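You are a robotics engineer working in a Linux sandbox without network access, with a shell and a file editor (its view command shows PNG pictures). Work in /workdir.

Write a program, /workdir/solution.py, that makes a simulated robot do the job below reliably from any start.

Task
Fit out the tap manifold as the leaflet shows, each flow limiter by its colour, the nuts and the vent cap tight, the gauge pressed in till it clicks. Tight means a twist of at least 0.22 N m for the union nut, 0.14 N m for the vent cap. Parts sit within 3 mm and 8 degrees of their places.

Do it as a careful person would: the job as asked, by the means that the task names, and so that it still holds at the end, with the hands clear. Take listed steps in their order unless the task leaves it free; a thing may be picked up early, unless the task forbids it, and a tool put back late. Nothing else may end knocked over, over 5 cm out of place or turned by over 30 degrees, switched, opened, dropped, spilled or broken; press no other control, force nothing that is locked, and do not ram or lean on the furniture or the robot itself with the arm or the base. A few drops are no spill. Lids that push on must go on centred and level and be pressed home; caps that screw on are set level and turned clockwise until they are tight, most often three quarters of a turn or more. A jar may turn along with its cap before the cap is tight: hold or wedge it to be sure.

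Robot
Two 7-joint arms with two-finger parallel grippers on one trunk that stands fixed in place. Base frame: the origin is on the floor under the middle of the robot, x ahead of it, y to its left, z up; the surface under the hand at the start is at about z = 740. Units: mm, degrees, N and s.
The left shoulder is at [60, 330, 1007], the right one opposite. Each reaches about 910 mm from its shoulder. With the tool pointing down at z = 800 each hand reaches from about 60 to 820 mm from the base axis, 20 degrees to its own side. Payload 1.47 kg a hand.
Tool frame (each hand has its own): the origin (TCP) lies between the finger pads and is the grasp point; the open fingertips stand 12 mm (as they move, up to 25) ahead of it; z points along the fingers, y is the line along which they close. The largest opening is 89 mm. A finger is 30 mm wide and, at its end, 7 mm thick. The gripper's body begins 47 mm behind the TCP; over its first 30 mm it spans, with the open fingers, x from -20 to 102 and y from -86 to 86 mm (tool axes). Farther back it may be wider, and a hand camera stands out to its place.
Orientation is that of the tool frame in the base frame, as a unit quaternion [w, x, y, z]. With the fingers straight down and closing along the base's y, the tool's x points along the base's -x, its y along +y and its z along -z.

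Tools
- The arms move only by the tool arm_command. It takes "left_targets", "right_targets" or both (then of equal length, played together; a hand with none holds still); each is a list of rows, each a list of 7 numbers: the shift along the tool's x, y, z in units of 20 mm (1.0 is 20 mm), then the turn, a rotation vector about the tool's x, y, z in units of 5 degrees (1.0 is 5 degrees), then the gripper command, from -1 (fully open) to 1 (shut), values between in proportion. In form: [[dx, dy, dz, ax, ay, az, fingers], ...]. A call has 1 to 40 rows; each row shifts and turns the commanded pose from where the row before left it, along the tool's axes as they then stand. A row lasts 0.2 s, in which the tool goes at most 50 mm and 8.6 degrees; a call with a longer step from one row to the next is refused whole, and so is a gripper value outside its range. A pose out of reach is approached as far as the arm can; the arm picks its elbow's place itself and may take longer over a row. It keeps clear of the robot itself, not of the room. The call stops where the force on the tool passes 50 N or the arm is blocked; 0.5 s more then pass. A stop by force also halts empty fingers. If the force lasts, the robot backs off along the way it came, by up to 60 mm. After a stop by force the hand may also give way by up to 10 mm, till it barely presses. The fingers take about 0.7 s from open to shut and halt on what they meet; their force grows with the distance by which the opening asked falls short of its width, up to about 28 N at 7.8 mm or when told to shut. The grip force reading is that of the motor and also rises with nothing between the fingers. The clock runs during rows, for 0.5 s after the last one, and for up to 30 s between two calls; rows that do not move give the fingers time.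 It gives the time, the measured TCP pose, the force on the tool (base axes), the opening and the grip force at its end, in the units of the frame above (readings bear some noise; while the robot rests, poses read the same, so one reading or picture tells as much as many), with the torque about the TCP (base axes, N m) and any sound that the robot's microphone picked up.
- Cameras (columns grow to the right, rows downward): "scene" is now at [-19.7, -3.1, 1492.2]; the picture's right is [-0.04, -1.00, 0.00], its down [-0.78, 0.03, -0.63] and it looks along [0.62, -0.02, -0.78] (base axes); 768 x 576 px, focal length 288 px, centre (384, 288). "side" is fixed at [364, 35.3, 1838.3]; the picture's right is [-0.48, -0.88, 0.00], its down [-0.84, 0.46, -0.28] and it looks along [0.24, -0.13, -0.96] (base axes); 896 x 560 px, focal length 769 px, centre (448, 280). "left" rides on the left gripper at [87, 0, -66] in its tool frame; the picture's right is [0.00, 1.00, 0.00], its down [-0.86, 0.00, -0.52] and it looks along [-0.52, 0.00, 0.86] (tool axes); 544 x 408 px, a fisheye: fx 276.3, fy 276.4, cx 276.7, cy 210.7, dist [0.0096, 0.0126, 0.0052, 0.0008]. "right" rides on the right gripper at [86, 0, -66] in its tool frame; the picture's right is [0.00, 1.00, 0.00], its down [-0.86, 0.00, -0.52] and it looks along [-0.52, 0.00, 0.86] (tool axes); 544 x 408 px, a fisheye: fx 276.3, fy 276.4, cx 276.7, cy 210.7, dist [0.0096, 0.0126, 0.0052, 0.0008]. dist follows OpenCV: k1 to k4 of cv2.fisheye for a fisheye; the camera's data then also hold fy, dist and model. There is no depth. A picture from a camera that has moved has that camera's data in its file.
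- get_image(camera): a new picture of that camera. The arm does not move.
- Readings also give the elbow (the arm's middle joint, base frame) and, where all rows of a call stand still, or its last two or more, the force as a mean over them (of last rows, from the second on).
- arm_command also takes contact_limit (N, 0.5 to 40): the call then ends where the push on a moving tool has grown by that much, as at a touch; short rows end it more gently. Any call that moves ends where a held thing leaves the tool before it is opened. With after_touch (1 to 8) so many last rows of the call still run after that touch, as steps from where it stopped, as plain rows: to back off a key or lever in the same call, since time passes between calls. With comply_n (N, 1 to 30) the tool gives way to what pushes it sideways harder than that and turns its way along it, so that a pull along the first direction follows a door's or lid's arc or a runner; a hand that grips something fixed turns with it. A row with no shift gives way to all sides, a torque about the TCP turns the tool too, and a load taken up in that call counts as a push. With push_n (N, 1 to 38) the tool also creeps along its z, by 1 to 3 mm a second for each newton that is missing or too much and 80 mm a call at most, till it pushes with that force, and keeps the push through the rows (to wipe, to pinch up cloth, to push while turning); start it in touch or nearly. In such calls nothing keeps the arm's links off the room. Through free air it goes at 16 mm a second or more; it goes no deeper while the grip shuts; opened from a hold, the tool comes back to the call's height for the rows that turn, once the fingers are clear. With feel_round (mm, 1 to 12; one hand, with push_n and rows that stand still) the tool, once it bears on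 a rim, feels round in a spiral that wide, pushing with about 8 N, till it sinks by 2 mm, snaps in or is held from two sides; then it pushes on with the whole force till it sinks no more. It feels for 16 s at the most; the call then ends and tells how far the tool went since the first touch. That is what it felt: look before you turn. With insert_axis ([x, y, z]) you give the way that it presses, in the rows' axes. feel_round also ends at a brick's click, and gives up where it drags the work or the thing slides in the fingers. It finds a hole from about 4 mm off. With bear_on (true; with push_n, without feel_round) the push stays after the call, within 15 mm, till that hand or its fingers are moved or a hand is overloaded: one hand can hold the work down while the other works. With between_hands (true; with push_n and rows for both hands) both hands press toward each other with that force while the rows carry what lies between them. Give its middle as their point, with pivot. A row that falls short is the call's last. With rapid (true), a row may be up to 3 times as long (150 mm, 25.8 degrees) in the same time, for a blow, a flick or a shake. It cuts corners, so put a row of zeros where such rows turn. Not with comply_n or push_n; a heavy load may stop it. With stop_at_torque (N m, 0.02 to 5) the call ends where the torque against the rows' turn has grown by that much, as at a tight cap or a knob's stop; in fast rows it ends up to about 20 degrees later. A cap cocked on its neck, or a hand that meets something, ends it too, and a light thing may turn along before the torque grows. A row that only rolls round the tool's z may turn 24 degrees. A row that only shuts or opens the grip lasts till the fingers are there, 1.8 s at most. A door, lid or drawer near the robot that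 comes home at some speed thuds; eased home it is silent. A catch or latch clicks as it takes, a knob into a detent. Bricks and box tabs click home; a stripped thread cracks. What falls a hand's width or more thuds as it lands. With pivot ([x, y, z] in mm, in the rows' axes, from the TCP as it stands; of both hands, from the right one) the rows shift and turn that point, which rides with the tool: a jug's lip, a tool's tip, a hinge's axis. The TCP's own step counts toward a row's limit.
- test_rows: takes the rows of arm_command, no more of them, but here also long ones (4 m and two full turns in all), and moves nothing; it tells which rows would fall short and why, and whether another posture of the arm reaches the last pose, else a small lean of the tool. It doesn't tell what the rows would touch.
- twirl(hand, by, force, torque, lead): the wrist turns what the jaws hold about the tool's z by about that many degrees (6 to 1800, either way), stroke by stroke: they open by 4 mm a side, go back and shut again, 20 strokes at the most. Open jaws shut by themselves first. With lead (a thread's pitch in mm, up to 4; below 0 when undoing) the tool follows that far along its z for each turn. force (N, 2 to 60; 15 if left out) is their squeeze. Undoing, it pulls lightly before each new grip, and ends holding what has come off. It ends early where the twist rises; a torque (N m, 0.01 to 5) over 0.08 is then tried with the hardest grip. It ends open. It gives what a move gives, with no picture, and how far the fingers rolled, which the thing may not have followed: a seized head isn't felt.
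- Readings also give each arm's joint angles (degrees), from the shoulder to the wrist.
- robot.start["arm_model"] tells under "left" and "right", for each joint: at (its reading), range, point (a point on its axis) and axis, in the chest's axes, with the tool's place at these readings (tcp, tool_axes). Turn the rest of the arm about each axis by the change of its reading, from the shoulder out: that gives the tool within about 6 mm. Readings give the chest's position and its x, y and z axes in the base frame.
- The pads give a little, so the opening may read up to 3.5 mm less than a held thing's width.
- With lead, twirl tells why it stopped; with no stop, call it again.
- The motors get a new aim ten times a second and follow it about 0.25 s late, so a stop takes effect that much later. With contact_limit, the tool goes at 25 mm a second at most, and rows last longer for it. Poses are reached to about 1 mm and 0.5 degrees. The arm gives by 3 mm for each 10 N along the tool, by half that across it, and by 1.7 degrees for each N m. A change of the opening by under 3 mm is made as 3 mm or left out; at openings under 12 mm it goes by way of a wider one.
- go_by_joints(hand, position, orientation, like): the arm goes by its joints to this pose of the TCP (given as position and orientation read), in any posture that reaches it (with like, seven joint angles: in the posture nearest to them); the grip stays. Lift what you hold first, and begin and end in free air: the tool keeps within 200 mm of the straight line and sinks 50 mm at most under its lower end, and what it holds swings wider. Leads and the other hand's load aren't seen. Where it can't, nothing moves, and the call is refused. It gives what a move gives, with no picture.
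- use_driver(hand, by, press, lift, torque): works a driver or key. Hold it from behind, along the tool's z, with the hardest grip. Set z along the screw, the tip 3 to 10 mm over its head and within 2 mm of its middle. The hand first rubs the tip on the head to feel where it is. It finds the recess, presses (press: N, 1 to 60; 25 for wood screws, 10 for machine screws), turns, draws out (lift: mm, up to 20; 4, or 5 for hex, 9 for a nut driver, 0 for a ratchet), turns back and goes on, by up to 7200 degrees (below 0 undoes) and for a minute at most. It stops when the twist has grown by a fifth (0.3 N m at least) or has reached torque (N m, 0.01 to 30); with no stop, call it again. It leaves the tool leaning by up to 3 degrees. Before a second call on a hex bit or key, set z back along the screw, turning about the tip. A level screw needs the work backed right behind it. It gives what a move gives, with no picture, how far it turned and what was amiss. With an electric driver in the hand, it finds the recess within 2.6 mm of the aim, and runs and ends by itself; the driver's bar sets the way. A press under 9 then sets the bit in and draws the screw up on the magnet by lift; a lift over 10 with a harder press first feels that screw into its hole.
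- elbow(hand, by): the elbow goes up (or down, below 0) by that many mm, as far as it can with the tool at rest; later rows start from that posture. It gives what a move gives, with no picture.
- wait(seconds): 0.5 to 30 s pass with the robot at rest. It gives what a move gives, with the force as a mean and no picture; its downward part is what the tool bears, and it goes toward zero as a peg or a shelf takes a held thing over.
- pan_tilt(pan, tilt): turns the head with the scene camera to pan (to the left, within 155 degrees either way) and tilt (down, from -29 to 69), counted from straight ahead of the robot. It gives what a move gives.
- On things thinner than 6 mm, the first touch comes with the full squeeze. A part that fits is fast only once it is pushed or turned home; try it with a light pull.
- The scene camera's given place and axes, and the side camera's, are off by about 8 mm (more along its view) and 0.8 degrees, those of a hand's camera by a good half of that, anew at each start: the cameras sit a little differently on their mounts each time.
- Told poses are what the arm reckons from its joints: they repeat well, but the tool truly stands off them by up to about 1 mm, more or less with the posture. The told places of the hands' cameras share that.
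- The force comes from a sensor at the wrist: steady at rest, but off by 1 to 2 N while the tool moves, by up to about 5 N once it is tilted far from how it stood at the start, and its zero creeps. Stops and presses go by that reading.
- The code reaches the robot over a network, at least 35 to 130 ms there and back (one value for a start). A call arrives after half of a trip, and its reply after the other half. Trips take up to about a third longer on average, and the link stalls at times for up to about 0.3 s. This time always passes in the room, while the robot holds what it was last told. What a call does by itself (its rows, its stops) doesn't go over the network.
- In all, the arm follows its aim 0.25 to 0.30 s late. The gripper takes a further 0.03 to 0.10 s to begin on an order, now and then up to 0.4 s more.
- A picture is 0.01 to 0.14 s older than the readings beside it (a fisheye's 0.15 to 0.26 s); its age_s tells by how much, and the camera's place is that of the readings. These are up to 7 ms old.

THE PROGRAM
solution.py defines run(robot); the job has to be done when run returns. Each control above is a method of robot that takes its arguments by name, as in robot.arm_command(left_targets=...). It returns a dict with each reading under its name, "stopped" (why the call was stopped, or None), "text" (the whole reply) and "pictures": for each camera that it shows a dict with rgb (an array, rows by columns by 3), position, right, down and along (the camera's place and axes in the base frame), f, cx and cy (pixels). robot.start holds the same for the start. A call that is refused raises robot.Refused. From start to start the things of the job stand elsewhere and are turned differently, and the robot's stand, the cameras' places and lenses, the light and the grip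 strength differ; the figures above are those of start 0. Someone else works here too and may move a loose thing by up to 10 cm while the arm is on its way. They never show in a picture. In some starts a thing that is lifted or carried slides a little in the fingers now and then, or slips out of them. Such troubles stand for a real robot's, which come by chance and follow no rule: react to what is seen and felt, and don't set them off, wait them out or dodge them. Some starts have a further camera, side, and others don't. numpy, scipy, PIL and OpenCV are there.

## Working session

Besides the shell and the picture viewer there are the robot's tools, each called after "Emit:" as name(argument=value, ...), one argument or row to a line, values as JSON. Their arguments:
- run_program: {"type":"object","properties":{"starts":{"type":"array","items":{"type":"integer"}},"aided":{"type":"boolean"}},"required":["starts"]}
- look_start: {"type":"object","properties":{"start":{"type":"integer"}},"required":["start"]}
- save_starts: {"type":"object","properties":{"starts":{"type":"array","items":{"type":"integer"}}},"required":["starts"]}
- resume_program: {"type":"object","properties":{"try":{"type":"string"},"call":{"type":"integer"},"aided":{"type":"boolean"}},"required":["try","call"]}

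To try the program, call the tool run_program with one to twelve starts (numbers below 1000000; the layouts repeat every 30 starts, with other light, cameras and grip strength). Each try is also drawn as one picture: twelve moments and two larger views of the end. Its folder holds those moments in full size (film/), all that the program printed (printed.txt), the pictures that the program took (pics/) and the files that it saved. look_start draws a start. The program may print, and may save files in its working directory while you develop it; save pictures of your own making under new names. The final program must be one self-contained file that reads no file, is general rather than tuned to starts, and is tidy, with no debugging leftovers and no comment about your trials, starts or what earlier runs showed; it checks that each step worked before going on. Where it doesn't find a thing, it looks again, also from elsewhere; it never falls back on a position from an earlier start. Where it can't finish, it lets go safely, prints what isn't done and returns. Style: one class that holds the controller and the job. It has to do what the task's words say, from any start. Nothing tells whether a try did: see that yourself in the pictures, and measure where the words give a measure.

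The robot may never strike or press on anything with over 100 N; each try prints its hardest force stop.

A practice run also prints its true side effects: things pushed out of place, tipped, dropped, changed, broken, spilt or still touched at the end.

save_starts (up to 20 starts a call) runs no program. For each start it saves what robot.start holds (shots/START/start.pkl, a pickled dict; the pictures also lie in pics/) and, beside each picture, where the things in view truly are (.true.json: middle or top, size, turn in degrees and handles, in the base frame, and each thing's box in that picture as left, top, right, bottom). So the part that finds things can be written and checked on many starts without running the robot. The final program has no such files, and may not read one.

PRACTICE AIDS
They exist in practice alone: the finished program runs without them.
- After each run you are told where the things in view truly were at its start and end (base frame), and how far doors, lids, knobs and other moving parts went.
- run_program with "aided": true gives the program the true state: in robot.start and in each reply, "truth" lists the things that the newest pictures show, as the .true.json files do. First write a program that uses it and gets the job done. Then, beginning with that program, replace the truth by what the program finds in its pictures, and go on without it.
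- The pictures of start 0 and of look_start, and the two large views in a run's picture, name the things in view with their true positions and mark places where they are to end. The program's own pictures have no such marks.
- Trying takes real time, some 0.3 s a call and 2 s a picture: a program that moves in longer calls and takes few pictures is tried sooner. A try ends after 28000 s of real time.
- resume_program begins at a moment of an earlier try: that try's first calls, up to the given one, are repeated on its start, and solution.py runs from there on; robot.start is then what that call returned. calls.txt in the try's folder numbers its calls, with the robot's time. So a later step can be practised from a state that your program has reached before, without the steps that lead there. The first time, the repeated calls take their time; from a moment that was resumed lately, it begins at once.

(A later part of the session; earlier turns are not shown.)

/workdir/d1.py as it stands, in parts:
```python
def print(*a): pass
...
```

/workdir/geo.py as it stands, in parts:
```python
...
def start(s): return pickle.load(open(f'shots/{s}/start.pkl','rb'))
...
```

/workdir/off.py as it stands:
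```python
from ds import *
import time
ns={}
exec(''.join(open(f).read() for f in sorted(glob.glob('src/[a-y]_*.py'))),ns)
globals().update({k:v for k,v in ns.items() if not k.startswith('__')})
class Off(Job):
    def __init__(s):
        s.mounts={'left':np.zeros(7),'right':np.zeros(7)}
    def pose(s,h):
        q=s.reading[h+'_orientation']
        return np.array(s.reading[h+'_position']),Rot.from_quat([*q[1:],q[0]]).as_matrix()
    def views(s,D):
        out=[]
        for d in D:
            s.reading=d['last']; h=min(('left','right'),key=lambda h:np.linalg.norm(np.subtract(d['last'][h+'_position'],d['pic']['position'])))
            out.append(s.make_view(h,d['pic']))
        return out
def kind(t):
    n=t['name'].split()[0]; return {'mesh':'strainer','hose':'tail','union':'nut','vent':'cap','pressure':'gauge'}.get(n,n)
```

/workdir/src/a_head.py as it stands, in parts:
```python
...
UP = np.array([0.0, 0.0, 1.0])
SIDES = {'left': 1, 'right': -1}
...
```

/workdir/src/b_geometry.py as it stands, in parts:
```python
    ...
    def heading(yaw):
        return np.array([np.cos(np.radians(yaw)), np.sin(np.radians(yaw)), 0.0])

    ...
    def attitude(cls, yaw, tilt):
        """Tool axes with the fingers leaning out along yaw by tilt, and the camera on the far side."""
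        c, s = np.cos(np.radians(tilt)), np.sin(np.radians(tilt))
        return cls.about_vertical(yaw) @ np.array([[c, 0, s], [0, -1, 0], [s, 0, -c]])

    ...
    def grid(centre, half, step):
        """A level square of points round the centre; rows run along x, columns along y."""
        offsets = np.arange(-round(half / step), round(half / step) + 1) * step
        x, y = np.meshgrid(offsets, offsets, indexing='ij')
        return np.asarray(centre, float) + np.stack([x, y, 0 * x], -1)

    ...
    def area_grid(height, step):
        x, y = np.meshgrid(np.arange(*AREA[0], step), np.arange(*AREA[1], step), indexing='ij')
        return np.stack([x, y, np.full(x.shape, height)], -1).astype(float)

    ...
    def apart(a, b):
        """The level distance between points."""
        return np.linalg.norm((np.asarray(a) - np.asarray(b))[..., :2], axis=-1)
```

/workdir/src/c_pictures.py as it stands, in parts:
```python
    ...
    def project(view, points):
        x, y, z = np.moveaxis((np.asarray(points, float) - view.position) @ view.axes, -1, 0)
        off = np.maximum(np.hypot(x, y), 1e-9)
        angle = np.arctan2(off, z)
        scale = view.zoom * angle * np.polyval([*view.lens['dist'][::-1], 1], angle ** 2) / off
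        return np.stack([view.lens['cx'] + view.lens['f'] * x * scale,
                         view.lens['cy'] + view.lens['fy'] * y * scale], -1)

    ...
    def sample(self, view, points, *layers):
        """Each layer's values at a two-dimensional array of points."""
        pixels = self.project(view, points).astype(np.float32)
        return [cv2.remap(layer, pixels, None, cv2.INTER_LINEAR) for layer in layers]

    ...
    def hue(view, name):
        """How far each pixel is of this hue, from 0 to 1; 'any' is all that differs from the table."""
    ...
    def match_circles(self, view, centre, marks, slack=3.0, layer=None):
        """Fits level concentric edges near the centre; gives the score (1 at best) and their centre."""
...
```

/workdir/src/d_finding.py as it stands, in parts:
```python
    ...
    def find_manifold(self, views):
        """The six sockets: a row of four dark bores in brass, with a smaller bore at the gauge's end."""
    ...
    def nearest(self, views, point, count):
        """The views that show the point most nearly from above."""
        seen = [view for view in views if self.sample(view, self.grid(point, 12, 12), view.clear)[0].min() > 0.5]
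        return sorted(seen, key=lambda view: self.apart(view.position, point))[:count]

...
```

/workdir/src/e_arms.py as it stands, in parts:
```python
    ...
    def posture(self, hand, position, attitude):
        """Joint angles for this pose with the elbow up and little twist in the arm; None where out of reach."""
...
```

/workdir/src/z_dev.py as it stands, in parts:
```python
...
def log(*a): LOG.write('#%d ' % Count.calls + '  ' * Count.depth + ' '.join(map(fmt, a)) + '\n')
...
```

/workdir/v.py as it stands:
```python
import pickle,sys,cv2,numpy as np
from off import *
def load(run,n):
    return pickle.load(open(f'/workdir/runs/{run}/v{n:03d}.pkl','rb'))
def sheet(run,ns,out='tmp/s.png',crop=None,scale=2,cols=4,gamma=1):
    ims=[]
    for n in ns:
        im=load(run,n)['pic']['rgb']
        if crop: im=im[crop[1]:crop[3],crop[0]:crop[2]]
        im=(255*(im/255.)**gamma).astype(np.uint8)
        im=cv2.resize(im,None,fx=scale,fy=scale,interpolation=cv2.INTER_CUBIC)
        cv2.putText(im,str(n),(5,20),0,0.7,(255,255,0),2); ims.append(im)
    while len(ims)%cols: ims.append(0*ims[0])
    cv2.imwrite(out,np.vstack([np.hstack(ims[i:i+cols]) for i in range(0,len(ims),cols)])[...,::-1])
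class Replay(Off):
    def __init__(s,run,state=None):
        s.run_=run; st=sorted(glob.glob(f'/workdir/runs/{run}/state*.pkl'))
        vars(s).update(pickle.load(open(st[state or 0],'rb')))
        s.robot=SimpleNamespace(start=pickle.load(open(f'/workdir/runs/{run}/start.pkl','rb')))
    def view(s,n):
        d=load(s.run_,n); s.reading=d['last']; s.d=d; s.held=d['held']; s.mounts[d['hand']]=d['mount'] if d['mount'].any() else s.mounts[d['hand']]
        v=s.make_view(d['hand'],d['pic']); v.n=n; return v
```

```bash
cd /workdir; cat >> v.py <<'E'
def crops(j,ns,pt,count=6,half=22,size=220):
    vs=[j.view(n) for n in ns]; vs=j.nearest(vs,np.array(pt,float),count); out=[]
    for v in vs:
        u=j.project(v,pt); r=half*v.lens['f']/np.linalg.norm(v.position-pt)
        M=np.array([[size/2/r,0,size/2-u[0]*size/2/r],[0,size/2/r,size/2-u[1]*size/2/r]])
        im=cv2.warpAffine(v.lens['rgb'],M,(size,size),flags=cv2.INTER_CUBIC); cv2.putText(im,str(v.n),(3,14),0,.5,(255,255,0),1); out.append(im)
    while len(out)<count: out.append(np.zeros((size,size,3),np.uint8))
    return np.hstack(out)
def save(rows,out='tmp/s.png'): cv2.imwrite(out,np.vstack(rows)[...,::-1])
E
grep "match_top.*strainer \[56" runs/020_start9/log.txt | head -4;  grep "match_top.*nut \[54" runs/020_start5/log.txt | head; python - <<'E'
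from v import *
rows=[]
rows.append(crops(Replay('020_start9'),range(31,58),[567,-9,748]))
rows.append(crops(Replay('020_start9'),range(125,152),[588,142,748]))
rows.append(crops(Replay('020_start5'),range(85,112),[542,-76,756],half=32))
rows.append(crops(Replay('020_start2'),range(50,70),[351,303,755],half=32))
save(rows)
E
```

```text
#221     match_top v53 strainer [565.8 -10.1 740. ] 3 -> (0.15 [565.9  -9.6 740. ])
#225     match_top v54 strainer [565.1 -10.4 740. ] 3 -> (0.15 [565.8  -9.6 740. ])
#229     match_top v55 strainer [565.2 -10.3 740. ] 3 -> (0.14 [565.7  -9.6 740. ])
#753     match_top v109 nut [541.9 -75.4 740. ] 3 -> (0.16 [540.7 -77.4 740. ])
#757     match_top v110 nut [542.2 -75.7 740. ] 3 -> (0.14 [542.1 -73.9 740. ])
```

View /workdir/tmp/s.png

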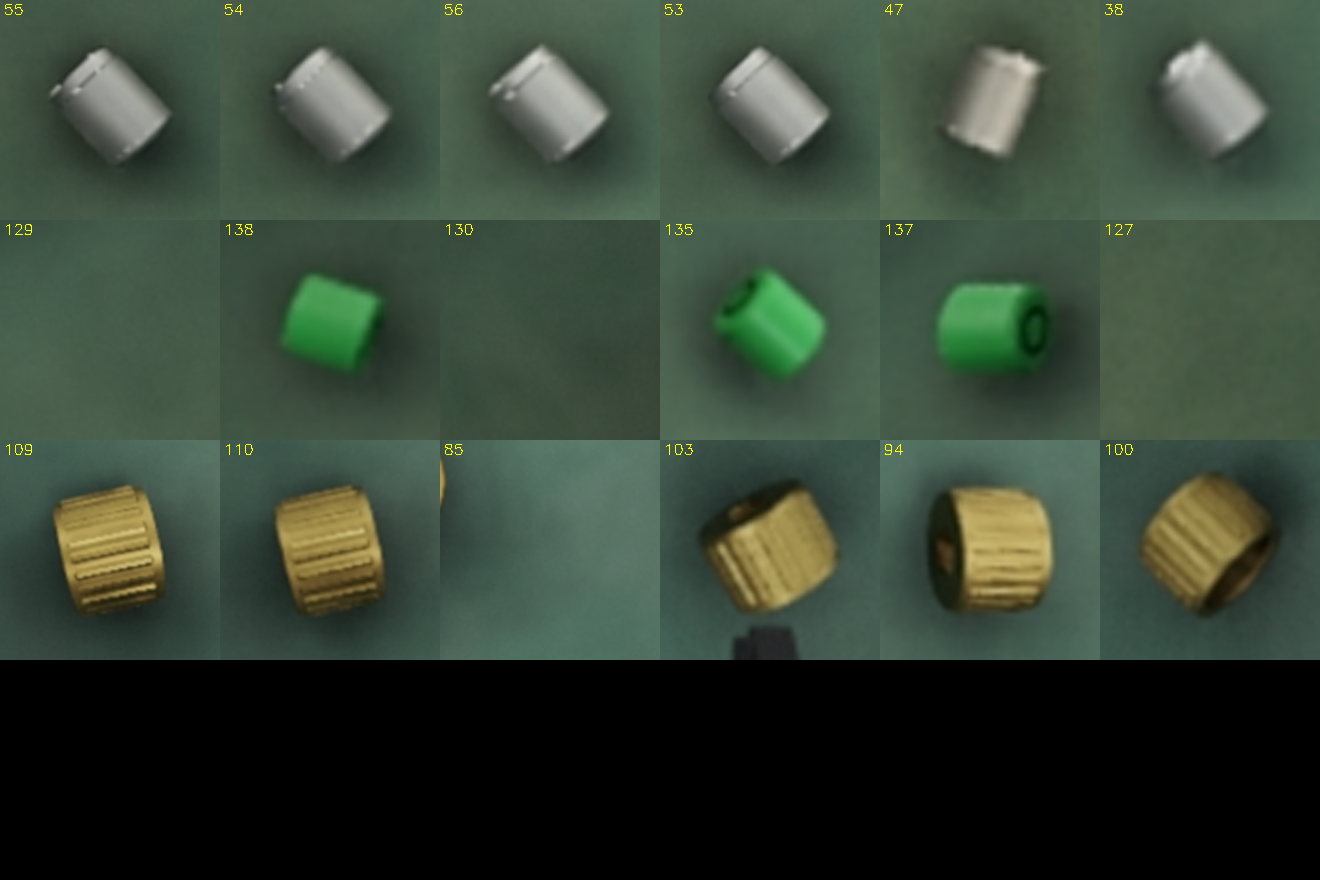

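```bash
cd /workdir; cat > t6.py <<'E'
from v import *
j=Replay('020_start2')
np.set_printoptions(suppress=True,precision=0,linewidth=200)
sh=np.array([60,330,0.])
for tilt in (-30,-20,-10,60,70,78):
    print('tilt',tilt)
    for off in (0,40,-40,80,-80):
        s=''
        for D in range(250,900,50):
            p=sh+j.heading(-30)*D+765*UP; q=j.posture('left',p,j.attitude(-30+off,tilt)); q2=j.posture('left',p+130*UP,j.attitude(-30+off,tilt))
            s+='%4d:%s '%(D,'   -    ' if q is None else '%3d,%3d%s'%(q[4],q[5],' ' if q2 is not None else '!'))
        print('%4d'%off,s)
print(j.robot.start['arm_model']['left']['range'])
ims=[]
for ns in (range(0,18),range(50,70)):
    vs=[j.view(n) for n in ns]
    pts=j.area_grid(760,4); c=0
    for v in vs:
        cl,=j.sample(v,pts,v.clear); c=c+cl*(j.apart(pts,v.position)<0.9*(v.position[2]-760))
    ims.append(cv2.applyColorMap((c*40).clip(0,255).astype(np.uint8),cv2.COLORMAP_JET)[::-1,::-1])
cv2.imwrite('tmp/s.png',cv2.resize(np.hstack(ims),None,fx=2,fy=2))
E
python t6.py
```

```text
tilt -30
   0  250:  0, 55   300:  0, 59   350:  0, 63   400:  0, 67   450:  0, 73   500:  0, 80   550:  0, 89   600:   -      650:   -      700:   -      750:   -      800:   -      850:   -     
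  40  250: 17, 52   300: 17, 54   350: 15, 58   400: 14, 61   450: 13, 66   500: 11, 71   550: 10, 78   600:  9, 90!  650:   -      700:   -      750:   -      800:   -      850:   -     
 -40  250:-17, 52   300:-17, 54   350:-15, 58   400:-14, 61   450:-13, 66   500:-11, 71   550:-10, 78   600: -9, 90!  650:   -      700:   -      750:   -      800:   -      850:   -     
  80  250: 39, 43   300: 39, 44   350: 37, 45   400: 33, 46   450: 29, 47   500: 24, 50   550: 21, 54   600: 18, 60   650: 16, 68   700:   -      750:   -      800:   -      850:   -     
 -80  250:-39, 43   300:-39, 44   350:-37, 45   400:-33, 46   450:-29, 47   500:-24, 50   550:-21, 54   600:-18, 60   650:-16, 68   700:   -      750:   -      800:   -      850:   -     
tilt -20
   0  250:  0, 44   300:  0, 47   350:  0, 50   400:  0, 54   450:  0, 59   500:  0, 64   550:  0, 71   600:  0, 81   650:   -      700:   -      750:   -      800:   -      850:   -     
  40  250: 15, 42   300: 15, 44   350: 14, 46   400: 12, 50   450: 10, 54   500:  9, 59   550:  8, 65   600:  7, 73   650:   -      700:   -      750:   -      800:   -      850:   -     
 -40  250:-16, 42   300:-15, 44   350:-14, 46   400:-12, 49   450:-10, 54   500: -9, 59   550: -8, 65   600: -7, 73   650:   -      700:   -      750:   -      800:   -      850:   -     
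  80  250: 32, 33   300: 34, 35   350: 31, 36   400: 27, 37   450: 22, 40   500: 18, 43   550: 15, 48   600: 13, 54   650: 11, 61   700:   -      750:   -      800:   -      850:   -     
 -80  250:-32, 33   300:-34, 34   350:-31, 36   400:-27, 37   450:-22, 40   500:-18, 43   550:-15, 48   600:-13, 54   650:-11, 61   700:   -      750:   -      800:   -      850:   -     
tilt -10
   0  250:  0, 33   300:  0, 34   350:  0, 37   400:  0, 40   450:  0, 44   500:  0, 49   550:  0, 55   600:  0, 62   650:  0, 72!  700:   -      750:   -      800:   -      850:   -     
  40  250: 10, 31   300: 11, 32   350: 10, 34   400:  8, 37   450:  7, 41   500:  5, 46   550:  4, 51   600:  4, 58   650:  3, 67   700:   -      750:   -      800:   -      850:   -     
 -40  250:-10, 31   300:-11, 32   350:-10, 34   400: -8, 37   450: -7, 41   500: -5, 46   550: -4, 51   600: -4, 58   650: -3, 67   700:   -      750:   -      800:   -      850:   -     
  80  250: 18, 25   300: 21, 26   350: 20, 28   400: 16, 30   450: 13, 33   500: 10, 37   550:  8, 42   600:  7, 48   650:  6, 56   700:  5, 68!  750:   -      800:   -      850:   -     
 -80  250:-18, 25   300:-21, 26   350:-20, 28   400:-16, 30   450:-13, 33   500:-10, 37   550: -8, 42   600: -7, 48   650: -6, 56   700: -5, 68!  750:   -      800:   -      850:   -     
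tilt 60
   0  250:   -      300:   -      350:   -      400:   -      450:  0,-81   500:  0,-72   550:  0,-64   600:  0,-57   650:  0,-50   700:  0,-42   750:  0,-34   800:  0,-25   850:  0,-13  
  40  250:   -      300:   -      350:   -      400:   -      450: 16,-16   500: 15,-15   550: 13,-12   600: 10, -8   650:  6, -4   700:  0,  0   750: -8,  6   800:-20, 16   850:   -     
 -40  250:   -      300:   -      350:   -      400:   -      450:-16,-16   500:-15,-15   550:-13,-12   600:-10, -8   650: -6, -4   700:  0,  0   750:  8,  7   800: 20, 16   850:   -     
  80  250:   -      300:-56, 62   350:-56, 61   400:-54, 58   450:-48, 54   500:-40, 51   550:-36, 52   600:-33, 56   650:-31, 61   700:-29, 69   750:   -      800:   -      850:   -     
 -80  250:   -      300: 56, 62   350: 56, 61   400: 54, 58   450: 48, 54   500: 40, 51   550: 36, 53   600: 33, 56   650: 31, 61   700: 29, 69   750:   -      800:   -      850:   -     
tilt 70
   0  250:   -      300:   -      350:   -      400:   -      450:   -      500:   -      550:  0,-79   600:  0,-71   650:  0,-63   700:  0,-56   750:  0,-47   800:  0,-38   850:   -     
  40  250:   -      300:   -      350:   -      400: 13,-10   450: 13,-11   500: 13,-11   550: 12,-10   600: 10, -7   650:  7, -4   700:  2,  0   750: -6,  6   800:-22, 15   850:   -     
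 -40  250:   -      300:   -      350:   -      400:-13,-10   450:-13,-11   500:-13,-11   550:-12,-10   600:-10, -7   650: -7, -4   700: -2,  0   750:  6,  6   800: 22, 15   850:   -     
  80  250:   -      300:-52, 67   350:-52, 66   400:-50, 62   450:-42, 57   500:-38, 56   550:-36, 58   600:-35, 61   650:-34, 67   700:   -      750:   -      800:   -      850:   -     
 -80  250:   -      300: 52, 67   350: 52, 66   400: 50, 62   450: 42, 57   500: 38, 56   550: 36, 58   600: 35, 61   650: 34, 67   700:   -      750:   -      800:   -      850:   -     
tilt 78
   0  250:   -      300:   -      350:   -      400:   -      450:   -      500:   -      550:   -      600:  0,-81   650:  0,-73   700:  0,-65   750:  0,-56   800:  0,-46   850:   -     
  40  250:   -      300:   -      350:   -      400: 11, -2   450: 11, -5   500: 11, -6   550: 10, -5   600:  9, -4   650:  5, -1   700:  0,  2   750: -9,  8   800:-27, 18   850:   -     
 -40  250:   -      300:   -      350:   -      400:-11, -2   450:-11, -5   500:-11, -6   550:-10, -5   600: -9, -4   650: -5, -1   700:  0,  2   750:  9,  8   800: 28, 18   850:   -     
  80  250:   -      300:-47, 70   350:-47, 67   400:-40, 61   450:-36, 59   500:-37, 61   550:-37, 63   600:-36, 67   650:-36, 72   700:   -      750:   -      800:   -      850:   -     
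 -80  250:   -      300: 47, 70   350: 47, 67   400: 40, 61   450: 36, 59   500: 37, 61   550: 37, 63   600: 36, 67   650: 36, 72   700:   -      750:   -      800:   -      850:   -     
[[-175.0, 175.0], [-116.0, 118.0], [-175.0, 175.0], [-3.0, 181.0], [-175.0, 175.0], [-95.0, 178.0], [-175.0, 175.0]]
```

View /workdir/tmp/s.png

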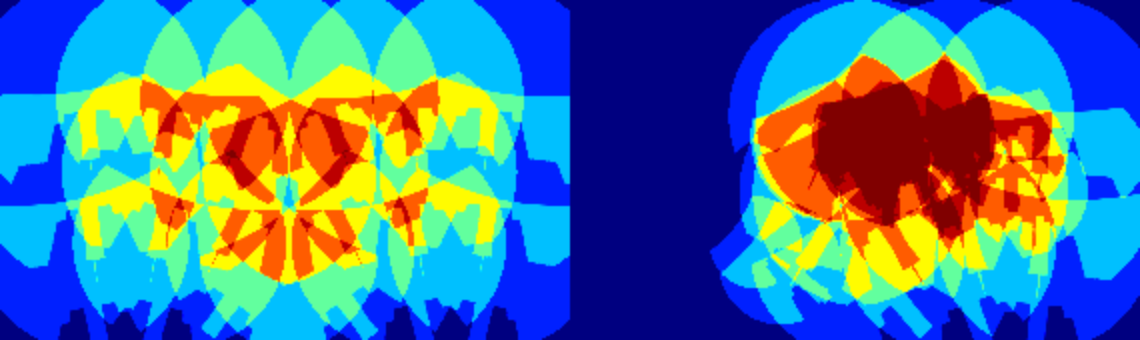

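```bash
cd /workdir; cat > st.py <<'E'
import sys,re,glob,numpy as np,collections
S=collections.defaultdict(list)
for f in sorted(sum([glob.glob(f'runs/{a}*/log.txt') for a in sys.argv[1:]],[])):
    if 'start9/' in f and '020' in f: continue
    L=open(f).read().splitlines(); kind=None
    for i,l in enumerate(L):
        m=re.search(r'install \{kind=(\w+)',l)
        if m: kind=m[1]; k=kind if kind not in('green','orange','blue') else 'lim'
        m=re.search(r'match_top v\d+ (\w+) .* (\d) -> \((\S+)',l)
        if m and m[2]!='5': S[('confirm' if m[2]=='3' else 'verify',k)].append(float(m[3]))
        m=re.search(r'circles v\d+ .* -> (\S+) \[(.*)\]',l)
        if m: S[('aim',k)].append(float(m[1])); S[('aimoff',k)].append(np.hypot(*map(float,m[2].split()[:2])))
        m=re.search(r'ENTERED \w+ \w+ \[(.*)\] calls (\d+)',l)
        if m: v=list(map(float,m[1].split())); S[('enter x',k)].append(v[0]); S[('enter y',k)].append(v[1]); S[('stopped',k)].append(float('False' in L[i-1] or 'False' in L[i-2]))
        m=re.search(r'plan_carry .*cost=(\S+)',l)
        if m: S[('cost','')].append(float(m[1]))
        m=re.search(r'plan_strokes (\w+) .*cost=(\S+)',l)
        if m: S[('strokes',m[1])].append(float(m[2]))
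for k in sorted(S):
    v=np.sort(S[k]); print(k,len(v),v[:4].round(2),'mean %.2f'%v.mean(),v[-3:].round(2))
E
python st.py 020; cat > t7.py <<'E'
from v import *
np.set_printoptions(suppress=True,precision=2,linewidth=200)
for r in ('020_start9','020_start5','020_start3'):
    j=Replay(r); j.mounts={h:np.zeros(7) for h in SIDES}; vs=[j.view(n) for n in range(18)]
    s=j.find_manifold(vs); d=(s[5]-s[0])/5*[1,1,0]
    for i in range(-1,7):
        p=s[0]*[1,1,0]+d*i
        nv=j.nearest(vs,p+810*UP,3)
        print(r,p[:2],np.array([[j.match_circles(v,p+z*UP,[(rad,1)],8)[0] for v in nv] for z,rad in ((815,8.85),(806.5,6))]).ravel(), np.mean([j.sample(v,j.grid(p+783*UP,20,2),j.hue(v,'brass'))[0].mean() for v in nv]).round(2))
E
python t7.py
```

```text
('aim', 'gauge') 7 [0.75 0.78 0.78 0.78] mean 0.82 [0.83 0.86 0.94]
('aim', 'lim') 27 [0.62 0.65 0.65 0.65] mean 0.73 [0.81 0.82 0.84]
('aim', 'nut') 25 [0.7  0.72 0.74 0.75] mean 0.80 [0.85 0.85 0.86]
('aim', 'strainer') 28 [0.96 0.96 0.96 0.96] mean 0.97 [0.98 0.98 0.98]
('aim', 'tail') 27 [0.45 0.46 0.47 0.47] mean 0.49 [0.52 0.52 0.53]
('aimoff', 'gauge') 7 [0.36 0.4  0.67 0.85] mean 0.99 [1.36 1.39 1.91]
('aimoff', 'lim') 27 [0.14 0.14 0.2  0.2 ] mean 0.40 [0.58 0.81 0.89]
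('aimoff', 'nut') 25 [0.1  0.2  0.22 0.3 ] mean 0.86 [1.41 1.48 1.75]
('aimoff', 'strainer') 28 [0.1  0.1  0.14 0.14] mean 0.26 [0.45 0.58 0.72]
('aimoff', 'tail') 27 [0.1  0.28 0.36 0.36] mean 0.76 [1.14 1.21 1.26]
('confirm', 'cap') 7 [0.45 0.47 0.47 0.47] mean 0.47 [0.48 0.48 0.49]
('confirm', 'gauge') 9 [0.1  0.12 0.84 0.96] mean 0.77 [0.97 0.98 0.98]
('confirm', 'lim') 30 [0.06 0.09 0.44 0.45] mean 0.46 [0.52 0.52 0.52]
('confirm', 'nut') 32 [0.14 0.16 0.2  0.22] mean 0.81 [0.92 0.92 0.92]
('confirm', 'strainer') 30 [0.9  0.91 0.92 0.92] mean 0.95 [0.97 0.97 0.97]
('confirm', 'tail') 27 [0.43 0.53 0.57 0.67] mean 0.73 [0.84 0.85 0.85]
('cost', '') 132 [0. 0. 0. 0.] mean 0.18 [ 1.81  3.14 10.89]
('enter x', 'cap') 7 [-0.3 -0.1  0.   0. ] mean 0.11 [0.1 0.2 0.9]
('enter x', 'gauge') 7 [-0.9 -0.2  0.3  0.6] mean 0.29 [0.6 0.8 0.8]
('enter x', 'lim') 27 [-1.7 -1.6 -1.5 -1.4] mean -0.79 [0.3 0.5 0.5]
('enter x', 'nut') 25 [-0.6 -0.6 -0.4 -0.4] mean -0.02 [0.4 0.5 0.5]
('enter x', 'strainer') 28 [-3.1 -2.4 -2.3 -1.9] mean -0.90 [0.1 0.4 0.4]
('enter x', 'tail') 27 [-1.3 -0.6 -0.4 -0.3] mean 0.01 [0.5 0.6 1.2]
('enter y', 'cap') 7 [-0.6 -0.1  0.  -0. ] mean 0.10 [0.2 0.4 0.8]
('enter y', 'gauge') 7 [-0.5 -0.4 -0.3  0.2] mean 0.20 [0.5 0.5 1.4]
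('enter y', 'lim') 27 [-1.6 -1.  -0.5 -0.4] mean 0.09 [0.9 1.  1.3]
('enter y', 'nut') 25 [-0.5 -0.3 -0.3 -0.1] mean 0.19 [0.7 0.8 0.8]
('enter y', 'strainer') 28 [-0.8 -0.7 -0.7 -0.6] mean 0.00 [0.7 0.9 0.9]
('enter y', 'tail') 27 [-2.9 -1.  -0.5 -0.5] mean -0.10 [0.7 0.7 0.7]
('stopped', 'cap') 7 [0. 0. 0. 0.] mean 0.00 [0. 0. 0.]
('stopped', 'gauge') 7 [0. 0. 0. 1.] mean 0.57 [1. 1. 1.]
('stopped', 'lim') 27 [0. 0. 0. 0.] mean 0.78 [1. 1. 1.]
('stopped', 'nut') 25 [0. 0. 0. 0.] mean 0.00 [0. 0. 0.]
('stopped', 'strainer') 28 [0. 0. 0. 0.] mean 0.71 [1. 1. 1.]
('stopped', 'tail') 27 [0. 0. 0. 0.] mean 0.04 [0. 0. 1.]
('strokes', 'cap') 7 [3.92 3.96 3.97 4.31] mean 4.16 [4.31 4.31 4.31]
('strokes', 'nut') 25 [2.33 2.33 2.33 2.34] mean 2.58 [2.94 2.96 2.96]
('verify', 'cap') 7 [0.76 0.77 0.77 0.78] mean 0.78 [0.79 0.81 0.81]
('verify', 'gauge') 7 [0.96 0.97 0.97 0.97] mean 0.97 [0.97 0.97 0.97]
('verify', 'lim') 27 [0.46 0.47 0.47 0.47] mean 0.50 [0.53 0.53 0.53]
('verify', 'nut') 25 [0.12 0.16 0.16 0.16] mean 0.24 [0.32 0.4  0.43]
('verify', 'strainer') 28 [0.44 0.51 0.56 0.57] mean 0.69 [0.83 0.83 0.86]
('verify', 'tail') 27 [0.54 0.74 0.74 0.75] mean 0.80 [0.84 0.85 0.85]
020_start9 [ 690. -155.] [0.34 0.29 0.17 0.3  0.17 0.25] 0.74
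020_start9 [690. -89.] [0.94 0.91 0.91 0.73 0.74 0.66] 0.82
020_start9 [690. -23.] [0.96 0.98 0.98 0.72 0.65 0.66] 0.82
020_start9 [690.  43.] [0.98 0.91 0.92 0.75 0.62 0.6 ] 0.83
020_start9 [690. 109.] [0.98 0.98 0.96 0.74 0.67 0.4 ] 0.85
020_start9 [690. 175.] [0.52 0.45 0.46 0.95 0.96 0.91] 0.85
020_start9 [690. 241.] [-0.    0.59  0.48  0.02  0.55  0.35] 0.0
020_start9 [690. 307.] [0.14 0.23 0.26 0.21 0.28 0.93] 0.0
020_start5 [688. 289.] [0.24 0.54 0.43 0.34 0.31 0.3 ] 0.0
020_start5 [688. 223.] [0.53 0.33 0.36 0.92 0.96 0.95] 0.85
020_start5 [688. 157.] [0.98 0.98 0.97 0.71 0.76 0.61] 0.88
020_start5 [688.  91.] [0.98 0.96 0.97 0.69 0.67 0.62] 0.88
020_start5 [688.  25.] [0.98 0.97 0.97 0.82 0.66 0.68] 0.88
020_start5 [688. -41.] [0.98 0.97 0.98 0.78 0.61 0.49] 0.87
020_start5 [ 688. -107.] [0.47 0.3  0.38 0.53 0.54 0.38] 0.85
020_start5 [ 688. -173.] [0.19 0.04 0.42 0.27 0.05 0.28] 0.0
020_start3 [686. 189.] [0.26 0.29 0.42 0.22 0.57 0.47] 0.04
020_start3 [686. 123.] [0.3  0.35 0.42 0.89 0.96 0.98] 0.89
020_start3 [686.  57.] [0.98 0.95 0.96 0.67 0.81 0.62] 0.89
020_start3 [686.  -9.] [0.96 0.97 0.97 0.73 0.75 0.61] 0.87
020_start3 [686. -75.] [0.97 0.98 0.91 0.73 0.66 0.65] 0.87
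020_start3 [ 686. -141.] [0.95 0.96 0.96 0.62 0.59 0.74] 0.87
020_start3 [ 686. -207.] [0.3  0.14 0.08 0.48 0.33 0.26] 0.84
020_start3 [ 686. -273.] [0.2  0.22 0.12 0.29 0.19 0.14] 0.3
```

```bash
cd /workdir/src && ls -la . .. && cat mk.sh ../mk.sh 2>/dev/null; wc -l *.py; cat a_head.py b_geometry.py
```

```text
.:
total 88
drwxr-xr-x 2 agent agent  4096 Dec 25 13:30 .
drwxr-xr-x 9 agent agent  4096 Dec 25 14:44 ..
-rw-r--r-- 1 agent agent  4049 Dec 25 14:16 a_head.py
-rw-r--r-- 1 agent agent  2510 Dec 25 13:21 b_geometry.py
-rw-r--r-- 1 agent agent  7371 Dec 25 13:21 c_pictures.py
-rw-r--r-- 1 agent agent 11231 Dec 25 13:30 d_finding.py
-rw-r--r-- 1 agent agent  7530 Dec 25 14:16 e_arms.py
-rw-r--r-- 1 agent agent  8690 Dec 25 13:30 f_planning.py
-rw-r--r-- 1 agent agent  3676 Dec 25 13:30 g_survey.py
-rw-r--r-- 1 agent agent  6112 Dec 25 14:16 h_handling.py
-rw-r--r-- 1 agent agent  4160 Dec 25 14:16 i_fastening.py
-rw-r--r-- 1 agent agent  3186 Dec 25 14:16 j_job.py
-rw-r--r-- 1 agent agent  5893 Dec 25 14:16 z_dev.py

..:
total 248
drwxr-xr-x  9 agent agent  4096 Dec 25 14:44 .
drwxr-xr-x 22 root  root   4096 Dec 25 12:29 ..
drwxr-xr-x  2 agent agent  4096 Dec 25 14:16 __pycache__
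-rw-r--r--  1 agent agent  7284 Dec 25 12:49 base.py
-rw-r--r--  1 agent agent   862 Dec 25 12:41 cal0.py
-rw-r--r--  1 agent agent  1751 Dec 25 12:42 cal1.py
-rw-r--r--  1 agent agent  1063 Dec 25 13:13 d1.py
-rw-r--r--  1 agent agent   393 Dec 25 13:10 ds.py
-rw-r--r--  1 agent agent   810 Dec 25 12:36 e1.py
-rw-r--r--  1 agent agent  1262 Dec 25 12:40 e2.py
-rw-r--r--  1 agent agent  2030 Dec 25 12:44 e3.py
-rw-r--r--  1 agent agent   815 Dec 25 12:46 e4.py
-rw-r--r--  1 agent agent  1502 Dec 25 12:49 e5.py
-rw-r--r--  1 agent agent   661 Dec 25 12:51 e6.py
-rw-r--r--  1 agent agent   378 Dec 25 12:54 e7.py
-rw-r--r--  1 agent agent  1504 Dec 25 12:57 e8.py
-rw-r--r--  1 agent agent   921 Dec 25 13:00 e9.py
-rw-r--r--  1 agent agent   223 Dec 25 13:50 ed.py
-rw-r--r--  1 agent agent  2858 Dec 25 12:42 geo.py
-rw-r--r--  1 agent agent  1990 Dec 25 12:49 kin.py
-rw-r--r--  1 agent agent   859 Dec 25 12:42 m1.py
-rw-r--r--  1 agent agent   811 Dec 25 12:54 m2.py
-rw-r--r--  1 agent agent  1585 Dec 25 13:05 m3.py
-rwxr-xr-x  1 agent agent   612 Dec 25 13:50 mk.sh
-rw-r--r--  1 agent agent   832 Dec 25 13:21 off.py
drwxr-xr-x  2 agent agent  4096 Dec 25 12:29 pics
drwxr-xr-x 55 agent agent  4096 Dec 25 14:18 runs
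-rw-r--r--  1 agent agent  1732 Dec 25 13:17 s1.py
drwxr-xr-x 32 agent agent  4096 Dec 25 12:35 shots
-rw-r--r--  1 agent agent   549 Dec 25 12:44 show.py
-rwxr-xr-x  1 agent agent   548 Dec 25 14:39 sm.sh
-rw-r--r--  1 agent agent 64946 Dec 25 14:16 solution.py
drwxr-xr-x  2 agent agent  4096 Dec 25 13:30 src
-rw-r--r--  1 agent agent  1300 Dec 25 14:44 st.py
drwxr-xr-x  3 agent agent  4096 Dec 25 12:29 start0
-rw-r--r--  1 agent agent   857 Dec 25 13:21 t1.py
-rw-r--r--  1 agent agent   671 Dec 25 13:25 t2.py
-rw-r--r--  1 agent agent   660 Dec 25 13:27 t3.py
-rw-r--r--  1 agent agent   372 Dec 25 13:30 t4.py
-rw-r--r--  1 agent agent   926 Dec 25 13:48 t5.py
-rw-r--r--  1 agent agent   988 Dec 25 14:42 t6.py
-rw-r--r--  1 agent agent   588 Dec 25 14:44 t7.py
drwxr-xr-x  2 agent agent  4096 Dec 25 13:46 tmp
-rw-r--r--  1 agent agent  1823 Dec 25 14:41 v.py
-rw-r--r--  1 agent agent  1058 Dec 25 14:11 x1.py
-rw-r--r--  1 agent agent   523 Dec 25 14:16 x2.py
#!/bin/bash
# ./mk.sh | ./mk.sh final | ./mk.sh RUN CALL
cd /workdir
if [ "$1" = final ]; then cat src/[a-y]_*.py > solution.py; else cat src/*.py > solution.py
python - "$@" <<'P' >> solution.py
import sys,pickle,zlib,base64
if len(sys.argv)>2:
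    r,c=sys.argv[1],int(sys.argv[2]); st=pickle.load(open(f'runs/{r}/start.pkl','rb'))
    for p in st['pictures'].values(): p.pop('rgb',None)
    print('\nRESUME = %r'%base64.b64encode(zlib.compress(pickle.dumps((c,st,pickle.load(open(f'runs/{r}/state{c:04d}.pkl','rb')))))))
else: print('\nRESUME = None')
P
fi; python -m py_compile solution.py; wc -l solution.py
   88 a_head.py
   55 b_geometry.py
  117 c_pictures.py
  190 d_finding.py
  138 e_arms.py
  140 f_planning.py
   69 g_survey.py
  122 h_handling.py
   77 i_fastening.py
   78 j_job.py
  120 z_dev.py
 1194 total
"""Fits out the tap manifold: strainers, flow limiters, hose tails, union nuts, gauge, vent cap."""
import itertools
from types import SimpleNamespace

import cv2
import numpy as np
from scipy import ndimage
from scipy.optimize import least_squares
from scipy.spatial.transform import Rotation

UP = np.array([0.0, 0.0, 1.0])
SIDES = {'left': 1, 'right': -1}
TABLE = 740.0
FULL_OPENING = 89.0
STILL = ((0, 0, 0), (0, 0, 0))
AREA = ((280, 960), (-560, 580))
COLOURS = {'green': 2, 'orange': 1, 'blue': 1}

# Hues as (direction, spread, full strength) of the log chroma (red, blue over green) less the table's.
HUES = {
    'steel': (27, 24, 0.17), 'brass': (-55, 30, 0.3), 'red': (3, 20, 0.7),
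    'green': (-143, 35, 0.38), 'orange': (-40, 22, 0.62), 'blue': (108, 28, 0.45),
}

# body: cylinders as (bottom, top, radius); marks: circles on the top as (radius, brightening outward);
# grasp: height of the finger's lowest corner over the foot, and how far the axis lies ahead of it.
KINDS = {
    'strainer': SimpleNamespace(count=4, hue='steel', body=[(0, 20, 8)], marks=[(5.2, 1), (8, -1)],
                                width=16, grasp=(7.5, 5)),
    'tail': SimpleNamespace(count=4, hue='steel', body=[(0, 12, 12), (12, 40, 5.8)], marks=[(3.3, 1)],
                            width=12, grasp=(19, 6)),
    'nut': SimpleNamespace(count=4, hue='brass', body=[(0, 25, 16.5)], marks=[(6.5, 1), (16, -1)],
                           width=33, grasp=(6, 9)),
    'gauge': SimpleNamespace(count=1, hue='steel', body=[(0, 26, 5), (26, 42, 22)], marks=[(20, -1)],
                             width=44, grasp=(27, 8)),
    'cap': SimpleNamespace(count=1, hue='red', body=[(0, 18, 13)], marks=[(13, -1)], width=26.5, grasp=(5, 8)),
    **{colour: SimpleNamespace(count=count, hue=colour, body=[(0, 16, 8)], marks=[(3.6, -1), (5.2, 1)],
                               width=16, grasp=(6, 4))
       for colour, count in COLOURS.items()},
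}

# Each kind at its socket, as heights over the socket's top: where its foot first has to find its way,
# how far it is then led in, and where it comes to rest. guide: the circles to aim at, and their height.
FITS = {
    'strainer': SimpleNamespace(entry=0, led=-5, rest=-24, guide=([(8.85, 1)], 0)),
    'tail': SimpleNamespace(entry=12, led=5, rest=3, guide=([(3.6, -1), (5.2, 1)], 12)),
    'nut': SimpleNamespace(entry=43, led=12, rest=-6.5, guide=([(3.3, 1)], 43)),
    'gauge': SimpleNamespace(entry=0, led=-4, rest=-14.5, guide=([(6.0, 1)], 0)),
    'cap': SimpleNamespace(entry=4, led=4, rest=-6, guide=None),
    **{colour: SimpleNamespace(entry=0, led=-3, rest=-4, guide=([(8.85, 1)], 0)) for colour in COLOURS},
}
TIGHT = {'nut': 0.22, 'cap': 0.14}
TWIST_MARGIN = 0.13
THREAD_PITCH, THREAD_TURNS = 2.0, 3

# The manifold's sockets from the gauge's end on, with their heights over the table.
SOCKET_PITCH = 66.0
SOCKET_HEIGHTS = (66.5, 75, 75, 75, 75, 64)
PORT_BORE, GAUGE_BORE = 8.85, 6.0
LEAFLET_WIDTH, LEAFLET_LENGTH, LEAFLET_LEAN = 420.0, 303.0, 30.0
# Step 3 on the leaflet, from its foot's middle: the key's swatches and the limiters drawn over the four taps.
LEAFLET_KEY = {'blue': (135, 265), 'orange': (162, 265), 'green': (189, 265)}
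LEAFLET_TAPS = ((105.5, 243), (123.5, 240.5), (142, 238), (160.5, 235.5))


class Setback(Exception):
    """A step did not work out."""


class Job:
    """The controller of both arms, the hand cameras' vision, and the job itself."""

    def __init__(self, robot):
        self.robot = robot
        self.reading = robot.start
        self.aim = {hand: self.pose(hand) for hand in SIDES}
        self.opening = dict.fromkeys(SIDES, FULL_OPENING)
        self.mounts = {hand: np.zeros(7) for hand in SIDES}
        self.lens_places = {hand: [] for hand in SIDES}
        self.parked = set()
        self.sounds = ''
        self.surveys = 0
        self.sockets = self.leaflet = self.colours = self.held = None
        self.own_sockets = {}
        self.fitted = [[] for _ in SOCKET_HEIGHTS]
        self.parts = []
        self.scenery = np.empty((0, 3))

    # ---------------------------------------------------------------- geometry

    @staticmethod
    def heading(yaw):
        return np.array([np.cos(np.radians(yaw)), np.sin(np.radians(yaw)), 0.0])

    @staticmethod
    def about_vertical(angle):
        return Rotation.from_euler('z', angle, degrees=True).as_matrix()

    @classmethod
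    def attitude(cls, yaw, tilt):
        """Tool axes with the fingers leaning out along yaw by tilt, and the camera on the far side."""
        c, s = np.cos(np.radians(tilt)), np.sin(np.radians(tilt))
        return cls.about_vertical(yaw) @ np.array([[c, 0, s], [0, -1, 0], [s, 0, -c]])

    @staticmethod
    def fingertip(opening):
        """How far the fingertips stand ahead of the TCP: they swing on 55 mm links."""
        return np.sqrt(55 ** 2 - (opening / 2 - 9) ** 2) - 30

    @classmethod
    def gripper_boxes(cls, opening):
        """The hand as boxes (low corner, high corner) in the tool frame."""
        tip, half = cls.fingertip(opening), opening / 2
        finger = [(half, half + 7.5, 12, 0), (half, half + 14, 45, 12),
                  (half - 8, half + 30, 58, 45), (half - 8, half + 50, 100, 58)]
        boxes = [[(-15, min(side * inner, side * outer), tip - back), (15, max(side * inner, side * outer), tip - front)]
                 for inner, outer, back, front in finger for side in (1, -1)]
        boxes += [[(-24, -55, -155), (30, 55, -47)], [(-44, -44, -260), (44, 44, -150)],
                  [(30, -22, -100), (112, 22, -60)]]
        return np.array(boxes, float)

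    @staticmethod
    def circle(radius, count=16):
        angles = np.linspace(0, 2 * np.pi, count, endpoint=False)
        return radius * np.stack([np.cos(angles), np.sin(angles), np.zeros(count)], -1)

    @staticmethod
    def grid(centre, half, step):
        """A level square of points round the centre; rows run along x, columns along y."""
        offsets = np.arange(-round(half / step), round(half / step) + 1) * step
        x, y = np.meshgrid(offsets, offsets, indexing='ij')
        return np.asarray(centre, float) + np.stack([x, y, 0 * x], -1)

    @staticmethod
    def area_grid(height, step):
        x, y = np.meshgrid(np.arange(*AREA[0], step), np.arange(*AREA[1], step), indexing='ij')
        return np.stack([x, y, np.full(x.shape, height)], -1).astype(float)

    @staticmethod
    def apart(a, b):
        """The level distance between points."""
        return np.linalg.norm((np.asarray(a) - np.asarray(b))[..., :2], axis=-1)
```

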